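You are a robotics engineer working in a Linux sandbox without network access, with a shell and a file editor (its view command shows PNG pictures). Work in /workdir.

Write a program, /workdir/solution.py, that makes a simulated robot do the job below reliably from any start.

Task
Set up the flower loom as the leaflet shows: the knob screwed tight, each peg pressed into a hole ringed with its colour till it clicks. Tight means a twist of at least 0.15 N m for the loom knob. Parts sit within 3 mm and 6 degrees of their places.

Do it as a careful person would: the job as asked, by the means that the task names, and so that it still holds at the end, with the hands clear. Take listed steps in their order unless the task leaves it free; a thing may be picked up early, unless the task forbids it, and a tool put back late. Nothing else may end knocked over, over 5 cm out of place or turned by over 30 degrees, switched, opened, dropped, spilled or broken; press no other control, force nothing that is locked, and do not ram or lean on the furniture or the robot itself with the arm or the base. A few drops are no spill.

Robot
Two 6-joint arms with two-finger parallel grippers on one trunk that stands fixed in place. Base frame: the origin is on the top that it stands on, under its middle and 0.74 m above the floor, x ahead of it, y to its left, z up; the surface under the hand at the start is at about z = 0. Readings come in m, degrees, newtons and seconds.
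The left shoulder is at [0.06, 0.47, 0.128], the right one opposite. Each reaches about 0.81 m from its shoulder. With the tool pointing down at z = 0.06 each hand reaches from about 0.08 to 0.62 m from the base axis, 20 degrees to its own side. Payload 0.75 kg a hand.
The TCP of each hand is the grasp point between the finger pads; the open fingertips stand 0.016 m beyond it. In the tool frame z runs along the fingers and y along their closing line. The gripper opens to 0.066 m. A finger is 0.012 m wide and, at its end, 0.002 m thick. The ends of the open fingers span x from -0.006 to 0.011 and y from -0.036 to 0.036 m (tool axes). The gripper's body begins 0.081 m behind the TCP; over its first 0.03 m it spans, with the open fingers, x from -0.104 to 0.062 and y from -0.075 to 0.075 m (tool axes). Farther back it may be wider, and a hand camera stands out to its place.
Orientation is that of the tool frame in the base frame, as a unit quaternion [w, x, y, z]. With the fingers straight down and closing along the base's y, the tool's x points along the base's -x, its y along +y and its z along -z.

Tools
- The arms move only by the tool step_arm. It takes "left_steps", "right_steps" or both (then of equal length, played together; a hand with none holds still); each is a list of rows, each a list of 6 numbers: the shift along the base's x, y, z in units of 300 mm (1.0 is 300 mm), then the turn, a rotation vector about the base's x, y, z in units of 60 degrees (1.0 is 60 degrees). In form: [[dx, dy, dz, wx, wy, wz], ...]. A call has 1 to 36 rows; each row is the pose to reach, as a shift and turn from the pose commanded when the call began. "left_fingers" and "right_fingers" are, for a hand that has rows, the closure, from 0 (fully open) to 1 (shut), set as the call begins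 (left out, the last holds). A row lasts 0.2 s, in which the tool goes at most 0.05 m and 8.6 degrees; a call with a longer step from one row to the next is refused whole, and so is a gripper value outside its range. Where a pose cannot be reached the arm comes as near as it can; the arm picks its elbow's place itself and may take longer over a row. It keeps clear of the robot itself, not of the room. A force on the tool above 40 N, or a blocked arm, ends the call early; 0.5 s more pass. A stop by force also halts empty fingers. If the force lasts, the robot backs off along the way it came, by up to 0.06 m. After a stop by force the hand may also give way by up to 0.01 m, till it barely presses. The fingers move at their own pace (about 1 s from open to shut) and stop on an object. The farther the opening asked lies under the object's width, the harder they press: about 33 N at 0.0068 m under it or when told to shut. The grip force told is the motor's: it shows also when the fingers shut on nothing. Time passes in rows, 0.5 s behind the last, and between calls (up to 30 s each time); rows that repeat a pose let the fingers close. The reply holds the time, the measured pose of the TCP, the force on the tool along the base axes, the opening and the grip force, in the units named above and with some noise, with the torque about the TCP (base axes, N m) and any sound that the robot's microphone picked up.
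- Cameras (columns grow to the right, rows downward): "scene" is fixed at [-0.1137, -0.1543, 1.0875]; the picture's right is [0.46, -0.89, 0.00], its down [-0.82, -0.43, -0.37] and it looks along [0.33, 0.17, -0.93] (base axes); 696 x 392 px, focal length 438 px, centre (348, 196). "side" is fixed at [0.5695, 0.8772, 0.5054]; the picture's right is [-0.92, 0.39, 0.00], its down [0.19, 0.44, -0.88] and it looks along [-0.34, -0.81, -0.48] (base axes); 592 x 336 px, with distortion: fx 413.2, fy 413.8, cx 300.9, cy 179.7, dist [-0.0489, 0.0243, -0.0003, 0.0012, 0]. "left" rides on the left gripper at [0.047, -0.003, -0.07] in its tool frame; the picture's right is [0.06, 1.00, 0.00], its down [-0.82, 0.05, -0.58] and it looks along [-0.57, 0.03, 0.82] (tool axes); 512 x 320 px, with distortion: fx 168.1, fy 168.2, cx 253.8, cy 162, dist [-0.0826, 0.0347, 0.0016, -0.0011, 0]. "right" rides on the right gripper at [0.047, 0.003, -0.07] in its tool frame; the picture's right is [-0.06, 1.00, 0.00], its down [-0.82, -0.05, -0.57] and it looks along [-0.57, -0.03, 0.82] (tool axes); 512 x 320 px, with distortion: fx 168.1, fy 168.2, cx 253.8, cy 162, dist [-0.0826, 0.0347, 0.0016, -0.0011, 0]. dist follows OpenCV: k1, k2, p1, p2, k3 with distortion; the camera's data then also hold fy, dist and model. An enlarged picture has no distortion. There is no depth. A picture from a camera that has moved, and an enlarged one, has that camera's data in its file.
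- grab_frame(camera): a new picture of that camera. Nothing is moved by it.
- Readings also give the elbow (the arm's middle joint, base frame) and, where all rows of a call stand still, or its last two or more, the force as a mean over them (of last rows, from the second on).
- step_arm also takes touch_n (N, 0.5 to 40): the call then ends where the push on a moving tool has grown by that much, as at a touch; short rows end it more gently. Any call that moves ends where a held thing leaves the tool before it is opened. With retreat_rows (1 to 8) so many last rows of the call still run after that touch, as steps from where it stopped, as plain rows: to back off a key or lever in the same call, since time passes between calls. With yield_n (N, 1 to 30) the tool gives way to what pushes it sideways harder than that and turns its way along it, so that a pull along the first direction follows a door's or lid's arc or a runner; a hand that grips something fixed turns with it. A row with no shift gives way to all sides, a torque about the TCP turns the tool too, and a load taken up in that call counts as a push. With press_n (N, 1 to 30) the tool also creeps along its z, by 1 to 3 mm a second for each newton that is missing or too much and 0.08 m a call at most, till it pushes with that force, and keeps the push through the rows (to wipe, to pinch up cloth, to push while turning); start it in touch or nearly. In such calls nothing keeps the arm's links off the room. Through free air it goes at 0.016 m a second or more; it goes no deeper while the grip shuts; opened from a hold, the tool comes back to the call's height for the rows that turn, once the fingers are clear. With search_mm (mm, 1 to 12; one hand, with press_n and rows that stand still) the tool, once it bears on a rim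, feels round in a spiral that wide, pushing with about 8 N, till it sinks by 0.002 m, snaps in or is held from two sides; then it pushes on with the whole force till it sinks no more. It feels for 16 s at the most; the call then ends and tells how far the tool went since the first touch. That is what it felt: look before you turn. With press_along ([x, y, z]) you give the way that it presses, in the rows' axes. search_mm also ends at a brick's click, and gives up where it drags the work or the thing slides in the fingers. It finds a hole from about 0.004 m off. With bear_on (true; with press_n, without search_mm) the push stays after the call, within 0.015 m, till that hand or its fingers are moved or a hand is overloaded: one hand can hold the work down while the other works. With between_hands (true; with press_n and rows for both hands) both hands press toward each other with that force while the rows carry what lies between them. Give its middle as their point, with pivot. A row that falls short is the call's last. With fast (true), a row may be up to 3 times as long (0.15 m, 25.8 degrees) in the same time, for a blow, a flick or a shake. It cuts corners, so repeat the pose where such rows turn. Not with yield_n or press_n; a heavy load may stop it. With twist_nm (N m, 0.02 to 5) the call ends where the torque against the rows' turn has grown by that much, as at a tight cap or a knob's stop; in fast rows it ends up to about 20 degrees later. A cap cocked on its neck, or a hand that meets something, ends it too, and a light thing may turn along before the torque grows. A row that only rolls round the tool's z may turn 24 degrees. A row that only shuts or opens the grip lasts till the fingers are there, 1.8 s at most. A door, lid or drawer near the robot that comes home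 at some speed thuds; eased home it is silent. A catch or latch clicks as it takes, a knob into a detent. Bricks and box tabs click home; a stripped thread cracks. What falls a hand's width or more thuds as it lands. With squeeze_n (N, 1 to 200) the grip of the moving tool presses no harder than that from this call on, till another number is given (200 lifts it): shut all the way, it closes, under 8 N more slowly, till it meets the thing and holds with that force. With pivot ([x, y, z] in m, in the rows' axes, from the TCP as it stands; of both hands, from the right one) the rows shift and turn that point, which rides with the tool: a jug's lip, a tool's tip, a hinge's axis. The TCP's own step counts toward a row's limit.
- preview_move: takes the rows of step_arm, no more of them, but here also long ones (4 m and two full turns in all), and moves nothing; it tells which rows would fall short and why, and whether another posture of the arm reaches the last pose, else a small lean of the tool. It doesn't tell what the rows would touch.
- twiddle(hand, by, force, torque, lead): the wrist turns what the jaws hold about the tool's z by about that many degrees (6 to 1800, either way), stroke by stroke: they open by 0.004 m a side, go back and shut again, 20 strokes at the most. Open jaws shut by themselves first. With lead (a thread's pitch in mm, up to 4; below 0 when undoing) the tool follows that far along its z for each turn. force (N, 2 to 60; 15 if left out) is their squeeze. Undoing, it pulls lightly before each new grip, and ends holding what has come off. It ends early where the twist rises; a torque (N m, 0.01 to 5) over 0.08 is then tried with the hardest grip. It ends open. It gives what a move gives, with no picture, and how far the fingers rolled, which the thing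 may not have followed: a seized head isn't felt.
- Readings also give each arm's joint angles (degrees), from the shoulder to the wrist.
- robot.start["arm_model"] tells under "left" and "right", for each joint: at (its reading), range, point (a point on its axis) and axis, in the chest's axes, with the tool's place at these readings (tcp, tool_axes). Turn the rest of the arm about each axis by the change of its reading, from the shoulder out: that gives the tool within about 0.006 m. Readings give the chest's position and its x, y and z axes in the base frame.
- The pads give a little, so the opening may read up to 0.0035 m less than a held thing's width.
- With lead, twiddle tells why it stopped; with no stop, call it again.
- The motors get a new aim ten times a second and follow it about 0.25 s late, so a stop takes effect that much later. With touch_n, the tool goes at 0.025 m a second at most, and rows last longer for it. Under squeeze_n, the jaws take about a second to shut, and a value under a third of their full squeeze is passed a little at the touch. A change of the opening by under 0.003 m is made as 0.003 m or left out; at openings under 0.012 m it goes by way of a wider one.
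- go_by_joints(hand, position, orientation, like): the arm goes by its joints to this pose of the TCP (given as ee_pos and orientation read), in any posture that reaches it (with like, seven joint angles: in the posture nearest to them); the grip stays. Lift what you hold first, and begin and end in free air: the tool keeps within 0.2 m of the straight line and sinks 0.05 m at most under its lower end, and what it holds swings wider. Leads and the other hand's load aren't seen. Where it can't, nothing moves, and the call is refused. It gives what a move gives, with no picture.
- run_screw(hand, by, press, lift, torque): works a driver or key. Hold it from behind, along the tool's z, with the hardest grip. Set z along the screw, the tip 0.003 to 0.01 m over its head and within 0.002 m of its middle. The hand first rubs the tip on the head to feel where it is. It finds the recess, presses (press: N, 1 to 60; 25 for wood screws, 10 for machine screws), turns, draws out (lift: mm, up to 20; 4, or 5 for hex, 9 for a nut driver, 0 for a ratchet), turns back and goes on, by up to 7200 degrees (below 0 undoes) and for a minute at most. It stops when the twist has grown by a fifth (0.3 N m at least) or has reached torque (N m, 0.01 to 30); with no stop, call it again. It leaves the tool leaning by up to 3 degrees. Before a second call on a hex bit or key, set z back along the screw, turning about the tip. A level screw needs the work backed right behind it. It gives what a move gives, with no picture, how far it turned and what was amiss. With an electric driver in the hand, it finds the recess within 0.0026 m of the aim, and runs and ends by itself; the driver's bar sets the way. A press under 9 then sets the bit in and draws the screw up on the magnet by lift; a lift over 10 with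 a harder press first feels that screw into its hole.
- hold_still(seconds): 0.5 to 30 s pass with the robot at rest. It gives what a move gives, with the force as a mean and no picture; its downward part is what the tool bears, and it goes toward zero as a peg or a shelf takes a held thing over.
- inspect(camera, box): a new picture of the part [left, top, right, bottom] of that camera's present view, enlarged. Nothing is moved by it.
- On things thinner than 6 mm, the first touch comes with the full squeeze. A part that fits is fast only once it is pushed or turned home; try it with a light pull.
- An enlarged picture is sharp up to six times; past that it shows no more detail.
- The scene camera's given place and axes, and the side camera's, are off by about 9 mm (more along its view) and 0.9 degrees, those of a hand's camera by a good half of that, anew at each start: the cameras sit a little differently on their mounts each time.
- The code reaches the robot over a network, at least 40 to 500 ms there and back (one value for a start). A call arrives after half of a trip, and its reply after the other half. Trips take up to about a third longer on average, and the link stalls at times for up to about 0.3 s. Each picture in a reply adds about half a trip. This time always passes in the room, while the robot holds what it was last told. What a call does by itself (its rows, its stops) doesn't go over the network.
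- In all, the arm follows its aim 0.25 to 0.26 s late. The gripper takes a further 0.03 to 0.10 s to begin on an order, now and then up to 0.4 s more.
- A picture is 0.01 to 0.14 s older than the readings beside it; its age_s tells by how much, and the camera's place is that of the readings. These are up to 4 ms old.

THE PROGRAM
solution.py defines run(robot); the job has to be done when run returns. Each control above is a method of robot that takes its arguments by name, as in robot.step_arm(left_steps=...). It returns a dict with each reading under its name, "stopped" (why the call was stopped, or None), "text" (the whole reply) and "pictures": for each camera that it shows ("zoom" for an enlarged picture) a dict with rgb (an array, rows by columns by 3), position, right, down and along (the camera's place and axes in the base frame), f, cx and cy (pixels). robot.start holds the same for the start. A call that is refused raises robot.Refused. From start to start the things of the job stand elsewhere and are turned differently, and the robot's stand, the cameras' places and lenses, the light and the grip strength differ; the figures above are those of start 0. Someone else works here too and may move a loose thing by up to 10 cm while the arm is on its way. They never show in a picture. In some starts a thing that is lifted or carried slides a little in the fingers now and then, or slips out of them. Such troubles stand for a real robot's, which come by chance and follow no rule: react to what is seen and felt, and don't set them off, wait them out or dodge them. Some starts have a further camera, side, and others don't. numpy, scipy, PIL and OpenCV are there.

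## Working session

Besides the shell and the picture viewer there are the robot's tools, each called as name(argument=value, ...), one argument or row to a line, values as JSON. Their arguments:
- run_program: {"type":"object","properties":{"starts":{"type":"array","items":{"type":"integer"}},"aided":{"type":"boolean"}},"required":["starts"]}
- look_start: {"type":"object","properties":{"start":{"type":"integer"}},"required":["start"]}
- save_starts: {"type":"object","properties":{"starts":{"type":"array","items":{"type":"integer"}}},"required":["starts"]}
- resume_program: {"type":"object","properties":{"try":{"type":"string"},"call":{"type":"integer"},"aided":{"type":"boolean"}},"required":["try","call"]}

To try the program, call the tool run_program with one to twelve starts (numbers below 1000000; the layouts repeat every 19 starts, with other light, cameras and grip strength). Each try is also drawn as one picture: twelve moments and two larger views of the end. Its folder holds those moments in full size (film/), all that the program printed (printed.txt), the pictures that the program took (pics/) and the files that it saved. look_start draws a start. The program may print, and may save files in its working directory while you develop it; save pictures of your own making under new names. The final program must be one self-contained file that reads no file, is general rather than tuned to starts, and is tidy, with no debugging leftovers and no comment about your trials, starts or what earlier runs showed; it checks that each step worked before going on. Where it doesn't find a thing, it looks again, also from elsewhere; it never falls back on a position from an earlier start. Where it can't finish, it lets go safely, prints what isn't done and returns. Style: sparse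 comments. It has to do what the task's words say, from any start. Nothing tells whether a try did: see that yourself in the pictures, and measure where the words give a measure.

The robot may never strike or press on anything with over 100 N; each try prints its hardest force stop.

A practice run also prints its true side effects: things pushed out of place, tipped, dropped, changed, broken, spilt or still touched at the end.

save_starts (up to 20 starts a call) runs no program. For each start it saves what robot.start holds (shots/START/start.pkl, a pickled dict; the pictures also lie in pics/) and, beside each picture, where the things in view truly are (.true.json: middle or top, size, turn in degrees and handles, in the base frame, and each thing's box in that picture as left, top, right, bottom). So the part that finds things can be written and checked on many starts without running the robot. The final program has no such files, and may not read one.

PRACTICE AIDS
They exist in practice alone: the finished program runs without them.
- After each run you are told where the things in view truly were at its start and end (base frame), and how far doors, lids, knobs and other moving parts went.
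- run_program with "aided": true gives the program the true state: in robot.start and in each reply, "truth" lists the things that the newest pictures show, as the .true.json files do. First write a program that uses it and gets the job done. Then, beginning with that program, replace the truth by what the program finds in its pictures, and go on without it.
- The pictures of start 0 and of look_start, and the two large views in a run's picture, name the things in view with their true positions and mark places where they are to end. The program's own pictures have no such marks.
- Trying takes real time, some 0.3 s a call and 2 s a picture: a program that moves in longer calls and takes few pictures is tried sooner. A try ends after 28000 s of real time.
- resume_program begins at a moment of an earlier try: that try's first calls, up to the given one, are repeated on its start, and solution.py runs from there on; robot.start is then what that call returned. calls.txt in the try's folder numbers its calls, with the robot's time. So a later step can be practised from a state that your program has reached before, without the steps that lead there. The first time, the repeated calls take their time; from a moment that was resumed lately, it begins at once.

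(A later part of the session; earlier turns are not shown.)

```bash
cd /workdir && cat src/i_steps.py
```

```text
# ---------------------------------------------------------------- ring, disc and knob

# Where to aim, beside the place that was seen, in one attempt after the other.
GROPING = np.vstack([np.zeros((2, 3)), polar(1.3 * MM, np.arange(4) * np.pi / 2), polar(2.4 * MM, np.arange(6) * np.pi / 3)])
KNOB_LOOSE, KNOB_TIGHT = 65 * MM, 58 * MM


class Fitter(Bench):
    def take(self, arm, thing, G, opening, widths, gap=16 * MM, across=1.3 * MM, squeeze=200, lead=True):
        """Goes down from above the grasp G and closes on the thing."""
        if lead:
            arm.glide(backed(G, gap + 10 * MM), .08, opening=opening)
        arm.line_up(backed(G, gap), G[:3, 2], across)
        arm.creep(G)
        if 1.2 * MM < abs(arm.miss(G)[2]) < 3.5 * MM and arm.miss(G)[2] * arm.stiffness() > -6:
            arm.creep(backed(G, np.clip(arm.miss(G)[2], -2.5 * MM, 2.5 * MM)))
        if arm.miss(G)[2] < -1.5 * MM:
            arm.line(backed(G, -arm.miss(G)[2]), .04)
        before = arm.miss(G)
        if dist(arm.miss(G) * [1, 1, .75], 0) > 4.5 * MM:
            note('take blocked', before * 1e3)
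            raise Failed(f'the fingers did not get to the {thing.part.name}')
        arm.fingers(0, squeeze_n=squeeze)
        note('take', thing.part.name, before * 1e3, 'width', arm.width * 1e3, arm.miss(G) * 1e3)
        if not widths[0] * MM < arm.width < widths[1] * MM:
            raise Failed(f'the fingers missed the {thing.part.name}')
        arm.held, arm.grip, arm.clasp = thing, inv(arm.T) @ thing.T, arm.width
        if thing.part in (PEG, KNOB):
            arm.grip[1, 3] -= thing.part.middle(arm.grip)[1]

    def check_hold(self, arm):
        if arm.width < arm.clasp / 2:
            thing, arm.held = arm.held, None
            if thing.part is PEG:
                thing.T = PEG.at(PEG.middle(arm.T @ arm.grip) * [1, 1, 0] + UP * 10 * MM, [1, 0, 0])
            raise (Failed if thing.part is PEG else Lost)(f'the {thing.part.name} slipped out of the {arm.name} hand')

    def release(self, arm, opening, rise=.04):
        thing, arm.held, T = arm.held, None, arm.T
        thing.T = T @ arm.grip
        arm.follow([arm.q])
        arm.fingers(opening)
        arm.line(backed(T, rise))

    def free_spots(self, arm):
        """Places on the table or a tray with nothing near them, the nearest first."""
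        patch = np.vstack([polar(r, np.arange(12) * np.pi / 6, 3 * MM) for r in (8 * MM, 20 * MM, 32 * MM, 42 * MM)])
        blocks = self.obstacles()
        spots = np.array(list(itertools.product(np.arange(.06, .5, .02), np.arange(.1, .46, .02) * arm.side, (0, 6 * MM))))
        for spot in sorted(spots, key=lambda spot: dist(spot, arm.T[:3, 3])):
            gaps = np.min([block.gaps(spot + patch) for block in blocks], 0)
            if .24 < dist(spot[:2], arm.shoulder[:2]) < .5 and gaps.min() > 0 and gaps.max() < 6 * MM:
                yield spot

    def lay_down(self, arm, lean):
        """Lets the held thing go on a free spot, with the hand leaning by that much."""
        blocks = self.obstacles()
        for spot, swing in itertools.product(itertools.islice(self.free_spots(arm), 25), (0, 60, -60, 120, -120, 180)):
            T = pose(rot(UP * (np.arctan2(*(spot - arm.shoulder)[1::-1]) + swing * DEG)) @ DOWN @ rot([0, lean, 0]))
            balls = np.vstack([hand_at(T, arm.width), arm.held.balls(T @ arm.grip)])
            T = shifted(T, spot - arm.held.part.middle(T @ arm.grip) * [1, 1, 0] + UP * (MM - (balls[:, 2] - balls[:, 3]).min()))
            if (arm.ik(T) is not None and arm.ik(backed(T, .04), 2 * DEG) is not None and clearance(hand_at(T, arm.width)[HAND[:, 3] > .01], blocks) > 3 * MM
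                    and self.fits(arm, shifted(T, UP * .04), .015, blocks) is not None):
                self.move(arm, shifted(T, UP * .04))
                arm.glide(shifted(T, UP * .012))
                arm.line(T, .03)
                return self.release(arm, min(arm.width + 14 * MM, OPEN))
        raise Failed(f'there is no free spot for the {arm.held.part.name}')

    def lower_wheel(self, arm, seat, entry):
        """Lowers the held wheel step by step into its seat. It meets the base at height `entry`."""
        for aside in GROPING[:7]:
            over = lambda height: shifted(seat, rot(UP * yaw_of(arm.T)) @ aside + UP * height) @ inv(arm.grip)
            arm.line_up(over(entry + 4 * MM), -UP, MM, arm.grip[:3, 3])
            for height in np.r_[np.arange(entry - 5 * MM, 0, -7 * MM), -4 * MM]:
                arm.line(over(height), .03)
                note('  set_on', height * 1e3, (arm.T @ arm.grip - seat)[:3, 3] * 1e3, arm.force, arm.heard)
                if (arm.T @ arm.grip - seat)[2, 3] > max(height, 0) + 3 * MM:
                    break
            else:
                return
            arm.line(over(entry + 14 * MM), .06)
            self.check_hold(arm)
        raise Failed(f'the {arm.held.part.name} does not go into its place')

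    def trace_wheel(self, wheel, views):
        T = self.wheels[wheel].T
        for found in filter(None, (wheel.match(view, T[2, 3], yaw_of(T)) for view in views)):
            T = found[0]
        level = bool(self.seated)
        T, seen = wheel.trace(levelled(T) if level else T, views, [.03, .03, 2 * MM, .003, .003, .2] if level else np.repeat([.03, .2], 3), 9 * MM)
        note('studied', wheel.name, T[:3, 3] * 1e3, tilt_of(T) / DEG, yaw_of(T) / DEG)
        if seen.sum() < 3:
            raise Lost(f'the {wheel.name} is not where it was')
        return T

    def study_wheel(self, arm, wheel):
        thing = self.wheels[wheel]
        thing.T = self.trace_wheel(wheel, self.views_round(arm, thing.middle, wheel.radius + .04, 2, 15 * DEG, .23))

    def study_loom(self, arm):
        """Finds the loom anew, as this arm sees it."""
        views = self.views_round(arm, self.base[:3, 3] + UP * PLATE_TOP, .13, 2, 13 * DEG, .24)
        if not self.mounted:
            base, agree = fit_base(self.base, views, MM)
            note('base', arm.name, len(views), base[:3, 3] * 1e3, yaw_of(base) / DEG, agree)
            if agree < .6:
                raise Lost('the base is not where it was')
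            self.place_base(base)
            return views
        ring = self.wheels[RING]
        self.shift_loom(self.trace_wheel(RING, views) @ inv(ring.T))
        if self.wheels[DISC] in self.mounted and not self.seated:
            disc = inv(ring.T) @ self.trace_wheel(DISC, views)
            self.wheels[DISC].T = ring.T @ flat(*disc[:2, 3], 0, yaw_of(disc))
        return views

    def follow_loom(self, view, least=1.5):
        """Corrects the loom's pose by a close view of it."""
        ring, wheels = self.wheels[RING], [thing for thing in self.mounted if thing.part is not KNOB]
        rims = Rims(np.vstack([apply(inv(ring.T) @ thing.T, thing.part.holes) for thing in wheels]),
                    np.concatenate([thing.part.tints for thing in wheels]))
        T, seen = rims.trace(levelled(ring.T), [view], [5 * MM, 5 * MM, 3 * MM, .005, .005, .04], 12 * MM)
        note('follow', difference(T, ring.T) / np.repeat([MM, DEG], 3))
        if seen.sum() < least:
            raise Lost('the loom is not where it was')
        self.shift_loom(T @ inv(ring.T))

    def wheel_in_hand(self, arm):
        self.check_hold(arm)
        wheel = arm.held.part
        view = arm.look((arm.T @ arm.grip)[:3, 3], wheel.radius + (.02 if wheel is RING else .05))
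        T, seen = wheel.trace(arm.T @ arm.grip, [view], [3 * MM] * 3 + [.04] * 3, 14 * MM)
        if seen.sum() < 1.4:
            raise Failed(f'the {wheel.name} was not seen in the hand')
        note('in hand', difference(T, arm.T @ arm.grip) / np.repeat([MM, DEG], 3))
        arm.grip = inv(arm.T) @ T
        return view

    def seat_of(self, wheel, quarter):
        return levelled(self.base @ flat(0, 0, WHEEL_TOP, wheel.turn + quarter * np.pi / 2))

    def plan_wheel(self, arm, wheel):
        """A grip on the wheel, and the quarter turn by which it then goes on the base."""
        thing, plans = self.wheels[wheel], []
        blocks = self.obstacles(thing)
        beside = [block for other in self.things() if other is not thing for block in other.blocks()] + self.room()
        beside += [block for T in self.trays for block in tray_blocks(T)[1:]]
        for yaw, side, lean in itertools.product(np.arange(24) * 15 * DEG, (1, -1) if wheel is RING else (0,), (0, 12 * DEG, 22 * DEG)):
            R = DOWN @ rot([0, lean, 0])
            G = flat(0, 0, 0, yaw) @ pose(R, np.array([0, side * 75, (-11 if side else 3) + 3 * lean]) * MM - R @ TIP)
            q = self.fits(arm, thing.T @ G, -5 * MM, blocks)
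            if q is None or arm.straight(shifted(thing.T @ G, UP * .07), q) is None:
                continue
            room = min(clearance(hand_at(thing.T @ G, 44 * MM), beside), 8 * MM)
            for quarter in range(4):
                ends = [arm.ik(shifted(self.seat_of(wheel, quarter) @ G, UP * h)) for h in (0, .075)]
                if all(end is not None for end in ends) and clearance(thinned(arm.balls(ends[0])), self.room() + self.stands()) > .015:
                    cost = np.abs(q - ends[0]).max() + 3 * (arm.stretch(q) + arm.stretch(ends[0])) + .3 * abs(q[5]) + 6 * lean
                    plans.append((cost - room / (2 * MM), G, quarter))
        if not plans:
            raise Failed(f'the {arm.name} arm cannot carry the {wheel.name} to the base')
        return min(plans, key=lambda plan: plan[0])[1:]

    def mount_wheel(self, wheel):
        thing = self.wheels[wheel]
        arm = self.by_reach(thing.middle)[0]
        self.park(self.other(arm))
        self.study_loom(arm)
        self.study_wheel(arm, wheel)
        G, quarter = self.plan_wheel(arm, wheel)
        self.move(arm, backed(thing.T @ G, .05), opening=44 * MM, rest=3)
        view = arm.look(thing.middle, wheel.radius + .02)
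        thing.T, seen = wheel.trace(thing.T, [view], [3 * MM, 3 * MM, MM, .005, .005, .02], 8 * MM)
        if seen.sum() < 2:
            raise Lost(f'the {wheel.name} is not where it was')
        self.take(arm, thing, thing.T @ G, 44 * MM, (20, 33))
        arm.line(shifted(arm.T, UP * .06), .06)
        self.wheel_in_hand(arm)
        entry = 12 * MM if wheel is RING else STUD_TOP - WHEEL_TOP
        over = lambda height: shifted(self.seat_of(wheel, quarter), UP * height) @ inv(arm.grip)
        self.move(arm, over(.066), speed=.1)
        self.wheel_in_hand(arm)
        arm.glide(over(entry + 16 * MM), .06, rest=3)
        view = self.wheel_in_hand(arm)
        if wheel is DISC:
            self.follow_loom(view, 1)
        seat = self.seat_of(wheel, quarter)
        self.lower_wheel(arm, seat, entry)
        self.release(arm, 44 * MM)
        self.study_wheel(arm, wheel)
        off = difference(thing.T, seat)
        note('seat', off / np.repeat([MM, DEG], 3))
        if dist(off[:2], 0) > 12 * MM or abs(off[2]) > 4 * MM or tilt_of(thing.T) > 2 * DEG:
            raise Lost(f'the {wheel.name} does not lie flat on the base')
        self.base = thing.T @ inv(seat) @ self.base if wheel is RING else self.base
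        self.mounted.append(thing)

    def study_knob(self, arm):
        knob = self.knob
        views = self.views_round(arm, knob.middle, .04, 3, 28 * DEG, .15)
        shots = [(view, knob_mask(view, knob.middle)) for view in views]
        T, _ = KNOB.trace(knob.T, shots, (.02, .02, .01, .5, .5), (12 * MM, 5 * MM, 2 * MM))
        guesses = [T] + [KNOB.at(KNOB.middle(T), axis) for axis in (-UP, *polar(1, np.arange(4) * np.pi / 4))]
        fits = [fit_knob(P, views, (.01, .01, .01, .7, .7)) for P in guesses]
        T, likeness = max(((T, sharpness + KNOB.overlap(T, shots)) for T, sharpness in fits), key=lambda fit: fit[1])
        note('knob', KNOB.middle(T) * 1e3, T[:3, 2] * 100, np.array([f[1] for f in fits]) * 100, likeness)
        if likeness < 2.15:
            self.decoys.append(knob.middle)
            raise Lost('the knob is not where it was')
        knob.T = knob_upright(T, views)

    def knob_seat(self, height, yaw=0.):
        """The knob's pose on the stud, with its foot at that height."""
        stud = apply(self.wheels[DISC].T, UP * (height + KNOB.length - WHEEL_TOP))
        return pose(rot(UP * yaw) @ DOWN, stud)

    def plan_knob(self, arm):
        """A grasp of the knob, the opening for it, and the knob's turn on the stud."""
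        plans, blocks, seat = [], self.obstacles(self.knob), self.knob_seat(KNOB_LOOSE)
        facing = np.arctan2(*(seat[:3, 3] - arm.shoulder)[1::-1])
        for yaw, depth, lean in itertools.product(np.arange(24) * 15 * DEG, (15 * MM, 11 * MM), (0, 12 * DEG, 22 * DEG)):
            R = rot([0, -lean, 0])
            G = pose(R, UP * (depth - 5 * MM) - R @ (TIP - UP * 5 * MM))
            T = self.knob.T @ flat(0, 0, 0, yaw) @ G
            q = self.fits(arm, backed(T, .04), 0, blocks)
            ends = [arm.ik(shifted(self.knob_seat(KNOB_LOOSE, facing) @ G, UP * h)) for h in (0, .04)]
            if q is None or arm.ik(T) is None or any(end is None for end in ends):
                continue
            for opening in (42 * MM, 34 * MM):
                room = min(clearance(hand_at(T, opening), blocks), opening / 2 - 14 * MM, 4 * MM)
                plans.append((room / MM + depth / (4 * MM) - .5 * abs(q[5]) + 4 * abs(T[2, 1]) - 8 * lean, yaw, T, opening))
        if not plans:
            raise Failed('the knob is out of reach')
        _, yaw, T, opening = max(plans, key=lambda plan: plan[0])
        self.knob.T = self.knob.T @ flat(0, 0, 0, yaw)
        return T, opening, facing

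    def knob_in_hand(self, arm):
        """Looks whether the knob has slid in the fingers."""
        held = arm.T @ arm.grip
        T, _ = fit_knob(held, [arm.look(KNOB.middle(held), .03)], (4 * MM, .3 * MM, 4 * MM, .01, .03))
        note('knob in hand', (inv(held) @ T)[:3, 3] * 1e3, _)
        if 2 * MM < dist(KNOB.middle(T), KNOB.middle(held)) < 9 * MM:
            arm.grip = inv(arm.T) @ T

    def lower_knob(self, arm, yaw):
        """Feels the held knob onto the stud; where it meets the stud's tip it stays 4 mm higher."""
        for attempt, aside in enumerate(GROPING):
            arm.glide(self.knob_seat(KNOB_LOOSE + .02, yaw) @ inv(arm.grip), rest=3)
            self.check_hold(arm)
            level = self.base[2, 3]
            self.follow_loom(arm.look(self.wheels[DISC].middle, DISC.radius + .02))
            if attempt:
                self.shift_loom(pose(p=UP * (level - self.base[2, 3])))
                self.knob_in_hand(arm)
            T, foot = shifted(self.knob_seat(KNOB_LOOSE, yaw), aside) @ inv(arm.grip), apply(arm.grip, UP * KNOB.length)
            height = lambda: (apply(arm.T, foot) - apply(T, foot))[2]
            arm.line_up(shifted(T, UP * 9 * MM), -UP, .8 * MM, foot)
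            arm.line(shifted(T, UP * MM), .03)
            for force in (2, 3, 4):
                arm.press(T, force)
                note('  knob at', (apply(arm.T, foot) - apply(T, foot)) * 1e3)
                if height() < (1.4 + .15 * attempt) * MM:
                    return
        raise Failed('the knob does not go onto the stud')

    def take_knob(self, arm, G, opening):
        self.move(arm, backed(G, .04), opening=opening, rest=3)
        view = arm.look(self.knob.middle, .04)
        if KNOB.overlap(self.knob.T, [(view, knob_mask(view, self.knob.middle))]) < .5:
            raise Lost('the knob is not where it was')
        self.take(arm, self.knob, G, opening, (24, 32), gap=19 * MM)
        arm.line(shifted(arm.T, UP * .05), .06)
        self.check_hold(arm)

    def tip_knob(self, arm):
        """Lets a knob that lies on its side or its top go so tilted that it settles a quarter turn nearer to upright."""
        axis, plans, blocks = self.knob.T[:3, 2], [], self.obstacles(self.knob)
        ways = [axis] if abs(axis[2]) < .8 else polar(1, np.arange(12) * np.pi / 6)
        for way, roll, lean, opening in itertools.product(ways, (0, 15, -15), (25, 15, 5), (42 * MM, 34 * MM)):
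            R = axes(way, -UP) @ rot([roll * DEG, 0, 0]) @ rot([0, lean * DEG, 0])
            G = pose(R, self.knob.middle - R @ (TIP - UP * 5 * MM))
            if arm.ik(G) is not None and all(self.fits(arm, T, 0, blocks) is not None for T in (backed(G, .04), shifted(G, UP * .05))):
                room = min(clearance(hand_at(G, opening), blocks), opening / 2 - 14 * MM, 4 * MM)
                plans.append((room / MM + (lean - abs(roll)) / 10, G, opening))
        if not plans:
            raise Failed('the knob is out of reach')
        note('tip', max(p[0] for p in plans))
        self.take_knob(arm, *max(plans, key=lambda plan: plan[0])[1:])
        self.lay_down(arm, -48 * DEG)

    def set_knob(self):
        if self.knob is None:
            raise Lost('the knob was not found')
        arm = self.by_reach(self.knob.middle)[0]
        self.study_loom(arm)
        self.study_knob(arm)
        if self.knob.T[2, 2] > -.75:
            return self.tip_knob(arm)
        if dist(self.knob.middle, KNOB.middle(self.knob_seat(KNOB_LOOSE))) > .01:
            G, opening, yaw = self.plan_knob(arm)
            self.take_knob(arm, G, opening)
            self.move(arm, shifted(self.knob_seat(KNOB_LOOSE, yaw), UP * .04) @ inv(arm.grip), speed=.1)
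            self.lower_knob(arm, yaw)
            self.release(arm, 42 * MM)
        self.knob.T, self.strokes = self.knob_seat(KNOB_LOOSE), 0
        self.mounted.append(self.knob)

    def wrench(self, arm):
        """Grips the knob hard and turns on till the pads slip; returns the twist that it bore."""
        arm.fingers(0, squeeze_n=200)
        arm.lean(arm.q, -3 * UP)
        twists, peak = [], 0
        while len(twists) < (7 if peak > .1 else 3) and peak < .3:
            arm.roll(5 * DEG, 3 * DEG, rest=0)
            twists.append(arm.twist)
            peak = sum(sorted(twists)[-3:]) / 3
        note('wrench', np.array(twists) * 100, arm.heard)
        return peak

    def knob_grasp(self, yaw):
        return self.knob_seat(KNOB_TIGHT, yaw) @ pose(p=UP * 11 * MM - TIP)

    def reach_for_knob(self, arm, yaw):
        """Brings the open fingers round the knob on the stud."""
        self.move(arm, backed(self.knob_grasp(yaw), .045), opening=40 * MM, rest=3)
        view = arm.look(self.wheels[DISC].middle, DISC.radius + .02)
        self.follow_loom(view)
        if KNOB.overlap(self.knob.T, [(view, knob_mask(view, self.knob.middle))]) < .4:
            self.mounted.remove(self.knob)
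            raise Lost('the knob is not on the stud')
        arm.glide(backed(self.knob_grasp(yaw), .032))
        arm.line_up(backed(self.knob_grasp(yaw), .022), -UP, MM)
        arm.glide(self.knob_grasp(yaw))

    def close_on_knob(self, arm, yaw, squeeze):
        self.follow_loom(arm.look(self.wheels[DISC].middle, DISC.radius + .02), .8)
        for _ in range(2):
            if dist(arm.miss(self.knob_grasp(yaw)) * [1, .7, .6], 0) > 1.3 * MM:
                arm.glide(self.knob_grasp(yaw))
        arm.relax(-1.5 * UP)
        arm.fingers(0, squeeze_n=squeeze)
        if arm.width < 20 * MM:
            raise Stopped('the fingers missed the knob')

    def tighten_knob(self):
        """Runs the knob down with a grip so light that it slips before the loom turns, and tries now and then to tighten it."""
        arm, stroke = self.by_reach(self.knob.middle)[0], 240 * DEG
        yaw = np.arctan2(*(self.knob.middle - arm.shoulder)[1::-1]) + stroke / 2
        self.reach_for_knob(arm, yaw)
        for _ in range(24):
            self.strokes += 1
            try:
                self.close_on_knob(arm, yaw, np.clip(self.strokes / 3, 4.5, 8))
                if self.strokes > 10 and self.strokes % 2:
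                    self.tight = self.wrench(arm) > .22
                else:
                    arm.roll(stroke)
                    note('stroke', self.strokes, arm.width * 1e3, (apply(arm.T - self.knob_grasp(yaw), TIP)) * 1e3, arm.twist)
                arm.fingers(40 * MM, squeeze_n=200)
            except Stopped:
                arm.fingers(40 * MM, squeeze_n=200)
                arm.line(shifted(arm.T, UP * .04))
                self.reach_for_knob(arm, yaw)
                continue
            if self.tight:
                arm.line(shifted(arm.T, UP * .04))
                self.knob.T = self.knob_seat(KNOB_TIGHT)
                return self.study_loom(arm)
            arm.roll(difference(self.knob_grasp(yaw), arm.fk(arm.goal))[3:] @ -UP % -(2 * np.pi))
        raise Failed('the knob does not get tight')
```

```bash
cd /workdir && cat src/j_pegs.py; cat dev/dbg.py; cat sm.sh ks.sh lg.sh res.sh dev/ed.py
```

```text
# ---------------------------------------------------------------- pegs

PIN, HEAD = 11 * MM, 4.5 * MM
LEANS = np.array([15, 25, 35, 43]) * DEG
Grasp = namedtuple('Grasp', 'worth room peg T opening kind')


def head_grasp(lean):
    """The hand, in the frame of a peg that it holds from behind by the head."""
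    R = rot([0, -lean, 0])
    return pose(R, UP * HEAD - R @ PADS)


def head_touch(lean):
    """The shut hand, in the frame of a peg on whose head it presses."""
    R = rot([0, -lean, 0])
    return pose(R, -R @ (CORNER - [1.5 * MM, 0, 0]))


def spun(T, x=(1, 0, 0)):
    """The same peg, with its frame's x towards that direction."""
    return pose(axes(x, T[:3, 2]), T[:3, 3])


def peg_grasps(P, lean):
    """Ways to take a peg, as (drawback, hand's pose, opening, gap to the peg, kind); the drawbacks count like mm of room."""
    axis, ways = P[:3, 2], []
    if abs(axis[2]) > .7:
        top = P if axis[2] < 0 else PEG.at(PEG.middle(P), -axis)
        for yaw, opening in itertools.product(np.arange(12) * np.pi / 6, (26, 19)):
            ways.append((0, spun(top, polar(1, yaw)) @ head_grasp(lean), opening, opening / 2 - 6, 'head' if axis[2] < 0 else 'any'))
    if abs(axis[2]) < .85:
        down = axes(UP, axis)[:, 0] * -1
        for flip, roll, lean, s, depth, (opening, aside) in itertools.product(
                (1, -1), (0, 12, -12, 25, -25), (0, 15, -15, 30, -30), (25, 22.5, 16, 30), (4.5, 3),
                ((24, 0), (18, 0), (14, 0), (18, 2.5), (18, -2.5), (13, .7), (13, -.7))):
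            R = axes(-axis * flip, rot(axis * roll * DEG) @ down)
            tip = apply(P, UP * s * MM) + R @ [0, aside * MM, depth * MM]
            R = R @ rot([0, lean * DEG, 0])
            fit = flip > 0 and 22 < s < 26 and lean > -20
            drawback = abs(roll) / 25 + abs(lean) / 25 + abs(s - 25) / 8 + (4.5 - depth) / 2 + abs(aside) / 5 + (lean < 0 if fit else 2.5)
            ways.append((drawback, pose(R, tip - R @ TIP), opening, opening / 2 - abs(aside) - 4.4, 'shaft' if fit else 'any'))
        for flip, skew, lean, aside, (opening, ahead) in itertools.product(
                (1, -1), (0, 7, -7, 14, -14), (0, 15, -15, 28, -28), (0, 2, -2), ((60, 0), (54, 0), (58, 3), (58, -3))):
            R = axes(np.cross(axis * flip, down), down) @ rot(UP * skew * DEG)
            tip = PEG.middle(P) + R @ [aside * MM, ahead * MM, (4 - abs(lean) / 20) * MM]
            R = R @ rot([0, lean * DEG, 0])
            drawback = 3 + abs(lean) / 25 + abs(aside) / 4 + abs(skew) / 14
            ways.append((drawback, pose(R, tip - R @ TIP), opening, opening / 2 - abs(ahead) - 24, 'ends'))
    return ways


class Pegger(Fitter):
    def holes(self, colour):
        """The empty holes of a colour, as (wheel, number)."""
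        return [(wheel, k) for wheel in self.wheels for k in np.flatnonzero(wheel.tints == colour) if (wheel, k) not in self.seated]

    def peg_seat(self, hole, yaw=0.):
        wheel, k = hole
        return pose(rot(UP * yaw) @ DOWN, apply(self.wheels[wheel].T, wheel.holes[k]) + UP * (PEG.length - PIN))

    def plan_hole(self, arm, holes, grasps):
        """One of the holes, the peg's turn in it and the number of the first of the grasps that serves."""
        for hole in sorted(holes, key=lambda hole: dist(self.peg_seat(hole)[:2, 3], arm.shoulder[:2])):
            blocks = self.obstacles(self.seated.get(hole))
            facing = np.arctan2(*(self.peg_seat(hole)[:3, 3] - arm.shoulder)[1::-1])
            for margin, (k, G), swing in itertools.product((9 * DEG, 3 * DEG), enumerate(grasps), (0, 20, -20, 40, -40, 70, -70)):
                T = self.peg_seat(hole, facing + swing * DEG) @ G
                if all(arm.ik(shifted(T, UP * h), margin) is not None for h in (0, .06)) and clearance(hand_at(T, 24 * MM), blocks) > 3 * MM:
                    return hole, facing + swing * DEG, k
        raise Failed(f'the {arm.name} hand cannot reach the hole')

    def lean_for(self, arm, colour):
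        return LEANS[self.plan_hole(arm, self.holes(colour), [head_grasp(lean) for lean in LEANS])[2]]

    def note_peg(self, peg):
        """Enters a peg as loose, or as standing in its hole."""
        for hole in self.holes(peg.colour):
            if dist(peg.middle, PEG.middle(self.peg_seat(hole))) < 7 * MM and peg.T[2, 2] < -.95:
                peg.T, self.seated[hole] = self.peg_seat(hole), peg
                return
        self.pegs.append(peg)

    def study_pegs(self, arm, place, radius=.06):
        """Looks at a place from two sides and takes the pegs there anew; returns those seen well."""
        views = self.views_round(arm, place, radius, 2, 24 * DEG, .1 + radius)
        self.trays = [fit_tray(T, views) for T in self.trays]
        levels = np.array([10, 26] + [48, 34] * bool(dist(place[:2], self.base[:2, 3]) < PLATE + radius)) * MM

        def inside(peg):
            away = dist(peg.middle[:2], place[:2])
            clear = all(view.clear(peg.middle, 14 * MM * view.scale(peg.middle)) and view.steepness(peg.middle) > .6 for view in views)
            return away < .02 or away < radius and clear

        old = sorted(filter(inside, self.pegs), key=lambda peg: dist(peg.middle, place))
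        rest, new = [peg for peg in self.pegs if peg not in old], []
        for colour in COLOURS:
            known = [peg for peg in old if peg.colour == colour]
            for T in find_pegs(self.peg_shots(views, colour, rest), (.02, .02, .01, 1, .4), [peg.T for peg in known], levels):
                peg = Thing(PEG, T, colour)
                peg.inherit(known)
                if inside(peg) or all(dist(other.middle, peg.middle) > .03 for other in rest if other.colour == colour):
                    new.append(peg)
        self.pegs = rest
        note('pegs', *[f'{p.colour} {p.middle * 1e3} {p.T[:3, 2] * 100}' for p in new], 'before', len(old))
        for peg in new:
            self.note_peg(peg)
        return [peg for peg in new if inside(peg) and peg in self.pegs]

    def trace_peg(self, peg, T, views, give, reaches=(6 * MM, 2 * MM), search=0.):
        shots = self.peg_shots(views, peg.colour, [other for other in self.pegs if other is not peg])
        start = PEG.slid(T, *shots[0], search) if search else T
        for k, (view, mask) in enumerate(shots):
            cover = PEG.cover(view, start)
            shots[k] = view, touching(mask | cover & (view.score(peg.colour) > .55), cover)
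        T, overlap = PEG.trace(start, shots, give, reaches)
        if overlap < .55 or dist(PEG.middle(T), PEG.middle(start)) > .018:
            raise Failed(f'a {peg.colour} peg is not where it should be')
        return T

    def peg_in_hand(self, arm, view=None):
        """Measures the grip. One picture tells little of the distance, so that counts in part unless the peg has visibly slid."""
        self.check_hold(arm)
        view = view or arm.look(PEG.middle(arm.T @ arm.grip), .03)
        grip = inv(arm.T) @ self.trace_peg(arm.held, arm.T @ arm.grip, [view], (2 * MM, 2 * MM, 2 * MM, .15, .15), (8 * MM, 2 * MM))
        held, eye = apply(inv(arm.grip), PADS) * UP, arm.mount[:3, 3]
        moved, ray = apply(grip, held) - apply(arm.grip, held), unit(PADS - eye)
        note('peg in hand', arm.name, apply(arm.grip, UP * HEAD) * 1e3, arm.grip[:3, 2] * 100, '->', apply(grip, UP * HEAD) * 1e3, grip[:3, 2] * 100, 'across', dist(np.cross(moved, ray), 0) * 1e3)
        if dist(np.cross(moved, ray), 0) < 1.8 * MM:
            grip = shifted(grip, -.7 * (moved @ ray) * unit(PEG.middle(grip) - eye))
        arm.grip = grip

    def plan_peg(self, arm, peg):
        """The grasp with the most room for the fingers, other than those tried; loose pegs nearby give way a little."""
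        close = lambda blocks: [block for block in blocks if block.gaps(peg.middle[None])[0] < .2]
        grounds, stands = close(self.grounds()), close(self.stands())
        floors = [block for block in grounds if block.half[0] > .09]
        loose = close(block for other in self.pegs if other is not peg for block in other.blocks())
        firm = close(self.room() + [block for thing in self.things() if thing not in self.pegs for block in thing.blocks()])
        firm += [block for block in grounds if block not in floors]
        skin = apply(peg.T, np.vstack([polar(r, np.arange(12) * np.pi / 6, s) for s, r in PEG.outline]))
        lift = np.clip(min(block.gaps(skin).min() for block in grounds), -3 * MM, 3 * MM)
        floors = [Block(shifted(inv(block.back), UP * lift), block.half + [2 * MM, 2 * MM, 0]) for block in floors]
        lean = self.lean_for(arm, peg.colour) if abs(peg.T[2, 2]) > .7 and self.holes(peg.colour) else 0
        ways = [(drawback + 2.5 * sum(dist(difference(G, T)[3:], 0) < 20 * DEG for T in peg.tried), G, *way)
                for drawback, G, *way in peg_grasps(peg.T, lean)]
        best = Grasp(-20, -20, peg, None, 0, '')
        for drawback, G, opening, gap, kind in sorted(ways, key=lambda way: way[0] - min(way[3], 4)):
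            if min(gap, 4) - drawback <= best.worth:
                break
            balls = hand_at(G, opening * MM)
            hard, soft, floor, berth = (clearance(balls, blocks) / MM for blocks in (firm, loose, floors, stands))
            room = min(gap, 4, hard, 3 * hard - 3, soft + 1, 3 * floor + 3, berth - 6)
            if room - drawback > best.worth and all(arm.ik(T, 4 * DEG) is not None for T in (G, backed(G, .045), shifted(G, UP * .05))):
                best = Grasp(room - drawback, room, peg, G, opening * MM, kind)
                debug = np.array([gap, hard, soft, floor, berth])
        note('plan', peg.colour, best.kind, best.opening * 1e3, best.worth, *([debug, 'tool z', best.T[:3, 2] * 100] if best.kind else []))
        return best

    def take_peg(self, arm, grasp):
        peg, opening, kind = grasp.peg, grasp.opening, grasp.kind
        if not kind:
            raise Failed(f'a {peg.colour} peg is out of reach')
        peg.tried.append(grasp.T)
        self.move(arm, backed(grasp.T, .04), opening=opening, rest=3)
        T = self.trace_peg(peg, peg.T, [arm.look(peg.middle, .035)], (4 * MM, 4 * MM, .15 * MM, .1, .02))
        note('hover', (PEG.middle(T) - peg.middle) * 1e3, T[:3, 2] * 100)
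        G, peg.T = T @ inv(peg.T) @ grasp.T, T
        widths = dict(shaft=(5, 12.5), head=(6, 13), ends=(41, 50), any=(3, 13))[kind]
        self.take(arm, peg, G, opening, widths, 14 * MM, 1.3 * MM if opening > 20 * MM else .9 * MM, 14 if kind == 'ends' else 200)
        arm.line(shifted(arm.T, (-peg.T[:3, 2] if kind == 'head' else UP) * .04), .06)
        self.check_hold(arm)

    def lay_peg_down(self, arm):
        axis = arm.grip[:3, 2]
        arm.held.visits, arm.held.tried = 0, []
        self.lay_down(arm, min(np.arange(-40, 41, 2) * DEG, key=lambda lean: abs((rot([0, lean, 0]) @ axis)[2]) + abs(lean) / 20))

    def meetings(self, giver, lean):
        """Poses of the peg in which it can pass from hand to hand, the best first."""
        taker, key = self.other(giver), (giver.name, lean)
        if key not in self.known_meetings:
            options = []
            for x, y, z, yaw, dip, spin in itertools.product((.18, .26, .34), (.02, .1, .18), (.13, .17), range(0, 141, 20),
                                                             (20, 35, 50, 65), (-50, -25, 0, 25, 50)):
                axis = polar(np.cos(dip * DEG), yaw * DEG * giver.side, -np.sin(dip * DEG))
                P = pose(rot(axis * spin * DEG) @ axes(-UP, axis), np.array([x, y * giver.side, z]) - axis * 25 * MM)
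                postures = [giver.ik(P @ pose(axes([0, 0, -1], [1, 0, 0]), UP * 25 * MM)), taker.ik(P @ head_grasp(lean))]
                if all(q is not None and q[4] > 38 * DEG for q in postures):
                    cost = sum(.5 * abs(q[3]) + .2 * abs(q[5]) + .5 * abs(q[4] - 80 * DEG) + 30 * (arm.stretch(q) - .37) ** 2 for arm, q in zip((giver, taker), postures))
                    options.append((cost + 8 * z - 5 * min(dist(P[:2, 3], self.base[:2, 3]), .17), P))
            self.known_meetings[key] = [P for _, P in sorted(options, key=lambda option: option[0])]
        return self.known_meetings[key]

    def plan_meeting(self, giver, lean):
        taker, blocks = self.other(giver), self.obstacles()
        grip = spun(giver.grip, UP)
        for P in self.meetings(giver, lean)[9 * (self.setbacks % 4):]:
            T, G = P @ inv(grip), P @ head_grasp(lean)
            given = [self.fits(giver, backed(T, gap), .02, blocks) for gap in (0, .04)]
            taken = [self.fits(taker, backed(G, gap), .02, blocks) for gap in (-.005, .045)]
            if all(q is not None and q[4] > 30 * DEG for q in given + taken):
                if between(giver.balls(given[0])[HAND_BODY], taker.balls(taken[0])[HAND_BODY]) > 10 * MM:
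                    return T
        raise Failed('the hands cannot meet')

    def pass_peg(self, giver):
        """The other hand takes the peg, which this one holds by its shaft, by the head."""
        taker, peg = self.other(giver), giver.held
        lean = self.lean_for(taker, peg.colour)
        self.move(giver, self.plan_meeting(giver, lean), rest=3)
        self.peg_in_hand(giver)
        bare = apply(inv(giver.grip), [11.5 * MM, 0, 0])[2]
        if abs(giver.grip[0, 2]) < .75 or bare < 10.5 * MM:
            raise Failed('a peg lies badly in the fingers')
        peg.T = giver.T @ spun(giver.grip, UP)
        sides = [peg.T @ head_grasp(lean) @ pose(p=(.008, y, -.045)) for y in (.03, -.03, 0)]
        self.move(taker, next((T for T in sides if self.fits(taker, T, .02, self.obstacles()) is not None), sides[-1]), opening=26 * MM, rest=3)
        views = [taker.look(peg.middle, .03)]
        T = peg.T
        peg.T = self.trace_peg(peg, peg.T, views, (6 * MM, 6 * MM, 6 * MM, .04, .04), (4 * MM, 2 * MM), 14 * MM)
        note('taker sees', apply(inv(T), peg.T[:3, 3]) * 1e3, T[:3, :3].T @ peg.T[:3, 2] * 100)
        T = peg.T
        taker.line(backed(peg.T @ head_grasp(lean), .035), rest=0)
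        taker.glide(backed(peg.T @ head_grasp(lean), .02), rest=3)
        views.append(taker.look(peg.middle, .03))
        peg.T = self.trace_peg(peg, peg.T, views, (3 * MM, 3 * MM, 3 * MM, .04, .04), (3 * MM, 1.5 * MM))
        note('taker sees', apply(inv(T), peg.T[:3, 3]) * 1e3, T[:3, :3].T @ peg.T[:3, 2] * 100)
        G = backed(peg.T @ head_grasp(lean), np.clip(13.5 * MM - bare, 0, 2.5 * MM))
        self.take(taker, peg, G, 26 * MM, (giver.clasp / MM + 2.2 if self.setbacks < 2 else 6, 13), 9 * MM, lead=False)
        giver.held = None
        giver.fingers(26 * MM)
        giver.line(backed(giver.T, .04))
        return taker

    def push_in(self, arm, T):
        """Feels the held peg's pin into its hole and pushes it towards the hand's pose T; False if it met the rim."""
        pin, width = apply(arm.grip, UP * PEG.length), arm.width
        height = lambda: (apply(arm.T, pin) - apply(T, pin))[2]
        deeper = lambda: shifted(T, UP * max(height() - 3 * MM, 0))
        arm.line_up(shifted(T, UP * (PIN + 4 * MM)), -UP, MM, pin)
        arm.line(shifted(T, UP * (PIN - 4 * MM)), .03)
        note('  feel', (apply(arm.T, pin) - apply(T, pin)) * 1e3, arm.force, arm.heard)
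        for force, limit in ((2, 10.2), (4, 9.5), (7, 7.5), (10, 5.5), (13, 5.5)):
            if height() > limit * MM:
                return False
            if arm.press(deeper(), force):
                return arm.press(deeper(), max(force, 7))
            if height() < -2 * MM or arm.width < width - .6 * MM:
                break
            note('  at', height() * 1e3)
        return True

    def stands_in(self, arm, seat):
        """Looks whether the held peg stands in its hole; where it cannot be made out, the feel counts."""
        view = arm.look(PEG.middle(seat), .035)
        try:
            T = self.trace_peg(arm.held, shifted(seat, UP * 4 * MM), [view], (.3 * MM, .3 * MM, 5 * MM, .03, .03), (9 * MM, 2 * MM))
        except Failed:
            return True
        arm.grip, off = inv(arm.T) @ T, T[:3, 3] - seat[:3, 3]
        note('stands', off * 1e3, T[:3, 2] * 100)
        return off[2] < 7.5 * MM and dist(off[:2], 0) < 5 * MM and T[2, 2] < -.98

    def seat_peg(self, arm):
        peg = arm.held
        self.peg_in_hand(arm)
        if arm.grip[2, 2] < .6:
            raise Failed('a peg lies badly in the fingers')
        hole, yaw, _ = self.plan_hole(arm, self.holes(peg.colour), [inv(spun(arm.grip))])
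        over = lambda height: shifted(self.peg_seat(hole, yaw), UP * height) @ inv(spun(arm.grip))
        self.move(arm, over(PIN + .047), rest=3)
        self.follow_loom(arm.look(apply(self.peg_seat(hole), UP * PEG.length), .07))
        for aside in GROPING[:8]:
            arm.glide(over(PIN + .022), .06, rest=3)
            view = arm.look(apply(self.peg_seat(hole), UP * 18 * MM), .045)
            self.follow_loom(view, .8)
            self.peg_in_hand(arm, view)
            arm.heard = ''
            inside = self.push_in(arm, shifted(over(0), aside))
            peg.clicked = 'snap' in arm.heard
            note('seated', hole[0].name, hole[1], inside, peg.clicked)
            if peg.clicked or inside and self.stands_in(arm, self.peg_seat(hole)):
                self.pegs.remove(peg)
                self.seated[hole], peg.presses, arm.grip = peg, 0, inv(arm.T) @ self.peg_seat(hole)
                self.release(arm, 24 * MM)
                peg.clicked = 'snap' in arm.heard
                return
            arm.line(shifted(arm.T, UP * .014), .06, rest=0)
        raise Failed('a peg does not go into its hole')

    def unseat(self, hole):
        """Takes a peg for loose again, unless a closer look finds it standing in its hole."""
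        peg = self.seated.pop(hole)
        self.pegs.append(peg)
        self.study_pegs(self.by_reach(peg.middle)[0], peg.middle)
        raise Failed(f'a {peg.colour} peg does not seem to be in its hole')

    def check_peg(self, hole, views):
        peg = self.seated[hole]
        points = apply(peg.T, np.vstack([polar(2.5 * MM, np.arange(4) * np.pi / 2, s * MM) for s in (2, 6, 12)]))
        shares = [(view.sample(view.score(peg.colour), view.project(points)) > 1).mean() for view in views if view.clear(points[0])]
        note('check', hole[0].name, hole[1], np.array(shares) * 100)
        if max(shares, default=1) < .4:
            self.unseat(hole)

    def press_home(self, hole):
        """Presses a peg that has not clicked yet with the shut fingertips."""
        peg, touches = self.seated[hole], [head_touch(lean) for lean in LEANS]
        arm = self.by_reach(peg.middle)[0]
        _, yaw, k = self.plan_hole(arm, [hole], touches)
        over = lambda height: shifted(self.peg_seat(hole, yaw), UP * height) @ touches[k]
        self.move(arm, over(.05), opening=OPEN, rest=3)
        view = arm.look(peg.middle, .06)
        self.follow_loom(view, .8)
        self.check_peg(hole, [view])
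        arm.glide(over(.025), opening=0)
        arm.line_up(over(.012), -UP, MM)
        arm.heard, peg.presses = '', peg.presses + 1
        arm.line(over(MM), .03)
        for force in (5, 10, 15, 19, 23)[:2 + peg.presses]:
            clicked = arm.press(over(MM), force)
            felt = (arm.T - over(0))[2, 3] > -5 * MM
            if clicked or not felt:
                break
        arm.line(shifted(arm.T, UP * .04))
        arm.fingers(24 * MM)
        peg.clicked = 'snap' in arm.heard
        if not (peg.clicked or felt):
            self.unseat(hole)

    def fit_peg(self, colour):
        """Puts in one peg of that colour; one that lies awkwardly, or in its way, is only laid down elsewhere."""
        loose = [peg for peg in self.pegs if peg.colour == colour]
        if not loose:
            raise Lost(f'no loose {colour} peg was found')
        peg = min(loose, key=lambda peg: (peg.visits, -peg.middle[2]))
        arm, place = self.by_reach(peg.middle)[0], peg.middle
        peg.visits += 1
        found = [peg for peg in self.study_pegs(arm, place) if peg.colour == colour]
        if not found:
            return self.study_pegs(arm, place, .13)
        peg = min(found, key=lambda peg: dist(peg.middle, place))
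        grasp = self.plan_peg(arm, peg)
        if grasp.room < .5:
            beside = [other for other in self.pegs if other is not peg and between(peg.balls(), other.balls()) < 12 * MM]
            grasp = max([grasp] + [self.plan_peg(arm, other) for other in beside], key=lambda grasp: grasp.room)
        self.take_peg(arm, grasp)
        if grasp.peg.colour == colour and grasp.kind in ('head', 'shaft'):
            self.seat_peg(arm if grasp.kind == 'head' else self.pass_peg(arm))
        else:
            self.lay_peg_down(arm)
import pickle, time, os, json
from PIL import Image
np.set_printoptions(suppress=True, linewidth=200, precision=1)
_LOG = None
def log(*a):
    global _LOG
    if _LOG is None: _LOG = open('log.txt', 'w')
    print(*a, file=_LOG, flush=True)
def dump(name, obj):
    pickle.dump(obj, open(name + '.pkl', 'wb'))
def vdump(v):
    return dict(rgb=v.rgb, f=v.f, cx=v.centre[0], cy=v.centre[1], T=v.T, q=v.q, arm=v.arm.name if v.arm else None, hidden=v.hidden)
_R = None
def note(*a):
    log('%6.1f' % (_R.t if _R else 0), *[np.round(x, 2) if isinstance(x, (float, np.floating)) else x for x in a])
class Tap:
    def __init__(s, robot):
        global _R
        s.r, s.t, s.n, s.start, s.Refused = robot, 0, 0, robot.start, robot.Refused; _R = s
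    def __getattr__(s, k):
        def f(**kw):
            out = getattr(s.r, k)(**kw); s.n += 1; s.t = out.get('t', s.t)
            if out.get('stopped'): note('STOPPED', k, out['stopped'])
            return out
        return f
_CL = ('Arm', 'View', 'Thing', 'Bench', 'Fitter', 'Pegger', 'Job')
def _blank(c): return object.__new__(c)
def save(J, name):
    r = J.robot
    for o in [J] + J.arms: o.robot = None
    class P(pickle.Pickler):
        def persistent_id(s, o):
            if isinstance(o, (Wheel, Solid)): return 'part:' + o.name
            if isinstance(o, type) and o.__name__ in _CL: return 'class:' + o.__name__
            if o is _blank: return 'class:_blank'
        def reducer_override(s, o):
            if type(o).__name__ in _CL:
                d = dict(o.__dict__)
                if '_scores' in d: d['_scores'] = None
                return _blank, (type(o),), d
            return NotImplemented
    with open(name + '.pkl', 'wb') as f: P(f).dump(J)
    for o in [J] + J.arms: o.robot = r
    note('saved', name, 'call', r.n if r else None)
def restore(path, robot):
    G = globals()
    class U(pickle.Unpickler):
        def persistent_load(s, k):
            t, n = k.split(':')
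            return G[n.upper()] if t == 'part' else G.get('Job', G['Pegger']) if n in ('Bench', 'Fitter', 'Pegger') else G[n]
    J = U(open(path, 'rb')).load()
    for o in [J] + J.arms: o.robot = robot
    J.__dict__ = {**dict(decoys=[], setbacks=0, scene_camera=np.array([-.1137,-.1543,1.0875]), chance=np.random.default_rng(0)), **J.__dict__}
    for a in J.arms: a.__dict__.setdefault('gripping', False)
    for t in J.things():
        t.__dict__ = {**dict(visits=0, tried=[], presses=0, clicked=t in J.seated.values()), **t.__dict__}
    return J

import traceback
def explain(e):
    note('FAILED', repr(e))
    if not isinstance(e, Failed): log(traceback.format_exc())
    _F.append(e)
    if STOP_AT_FAILURE or len(_F) >= MAX_FAILURES: raise SystemExit
def checkpoint(J, name):
    J.sightings = J.tips = None
    name = name + ('_%d' % _R.t if name == 'look round' or name in [n for n, *_ in J.steps()] else '')
    save(J, name.replace('press in ', '').replace(' peg ', '').replace('put on the ', '').replace(' ', '_'))
    if name == LAST: raise SystemExit
STOP_AT_FAILURE, LAST, MAX_FAILURES, _F = False, None, 8, []
_run = globals().get('run')
def run(robot):
    try: _run(Tap(robot))
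    except SystemExit: pass
    import resource; u = resource.getrusage(resource.RUSAGE_SELF); note('END cpu', u.ru_utime, 'MB', u.ru_maxrss // 1024)
def resumed(path, last=None, stop=False):
    def run(robot):
        global LAST, STOP_AT_FAILURE
        LAST, STOP_AT_FAILURE = last, stop
        try: restore('/workdir/runs/' + path + '.pkl', Tap(robot)).work()
        except SystemExit: pass
    return run
#!/bin/bash
# sm.sh RUNPREFIX : short summary of each try
for d in /workdir/runs/$1*; do r=$(basename $d); l=$d/log.txt
echo "== $r: pegs clicked in grip $(grep -c 'seated.*True True' $l), unclicked $(grep -c 'seated.*True False' $l), misses $(grep -c 'seated.*False False' $l), lay-downs $(grep -c 'saved .*[0-9]_[0-9]* call' $l); $(grep END $l)"
grep -h "FAILED\|STOPPED\|wrench.*\(2[2-9]\|3[0-9]\)\.\|Error" $l | sed 's/np.float64//g; s/  */ /g' | cut -c1-170; tail -1 $d/printed.txt | cut -c1-200
done
#!/bin/bash
# ks.sh RUNPREFIX : knob strokes
for d in /workdir/runs/$1*; do r=$(basename $d); echo $r; ./lg.sh $r | awk '/STEP screw/{f=1} /saved screw/{f=0} f' | tr -d '[]' | awk '/follow/{f=sprintf("%.0f,%.0f",$3,$4)} /stroke/{printf "[%s|%.0f,%.0f,%.0f] ",f,$5,$6,$7} /wrench/{printf "W%s ",$(NF-1)} /STOP/{printf "STOP%s ",$7} /FAILED/{printf "FAIL "} END{print ""}'; done
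#!/bin/bash
sed 's/np.float64//g; s/  */ /g; s/\[ /[/g; s/ \]/]/g' /workdir/runs/$1/log.txt | grep -v "${2:- trace}" | cut -c1-${3:-220}
#!/bin/bash
# res.sh RUN/STATE [last step] [stop at failure] [extra dev files]
cd /workdir; echo "run = resumed('$1', '${2:-none}', ${3:-False})" > dev/res.py; ./build.sh dbg ${@:4} res
t=$(grep -h "saved $(basename $1) " runs/$(dirname $1)/log.txt | tail -1 | awk '{print $1}')
awk -v t=$t '$2<=t+0.06{n=$1} END{print "call", n, "t", t}' runs/$(dirname $1)/calls.txt
def edit(p, *pairs):
    p='/workdir/src/'+p; s=open(p).read()
    for a,b in pairs:
        assert s.count(a)==1, (p,a,s.count(a))
        s=s.replace(a,b)
    open(p,'w').write(s)
def between(p, start, end, new):
    p='/workdir/src/'+p; s=open(p).read()
    assert s.count(start)==1, (p,start,s.count(start))
    a=s.index(start); b=s.index(end,a+1) if end else len(s)
    open(p,'w').write(s[:a]+new+s[b:])
```

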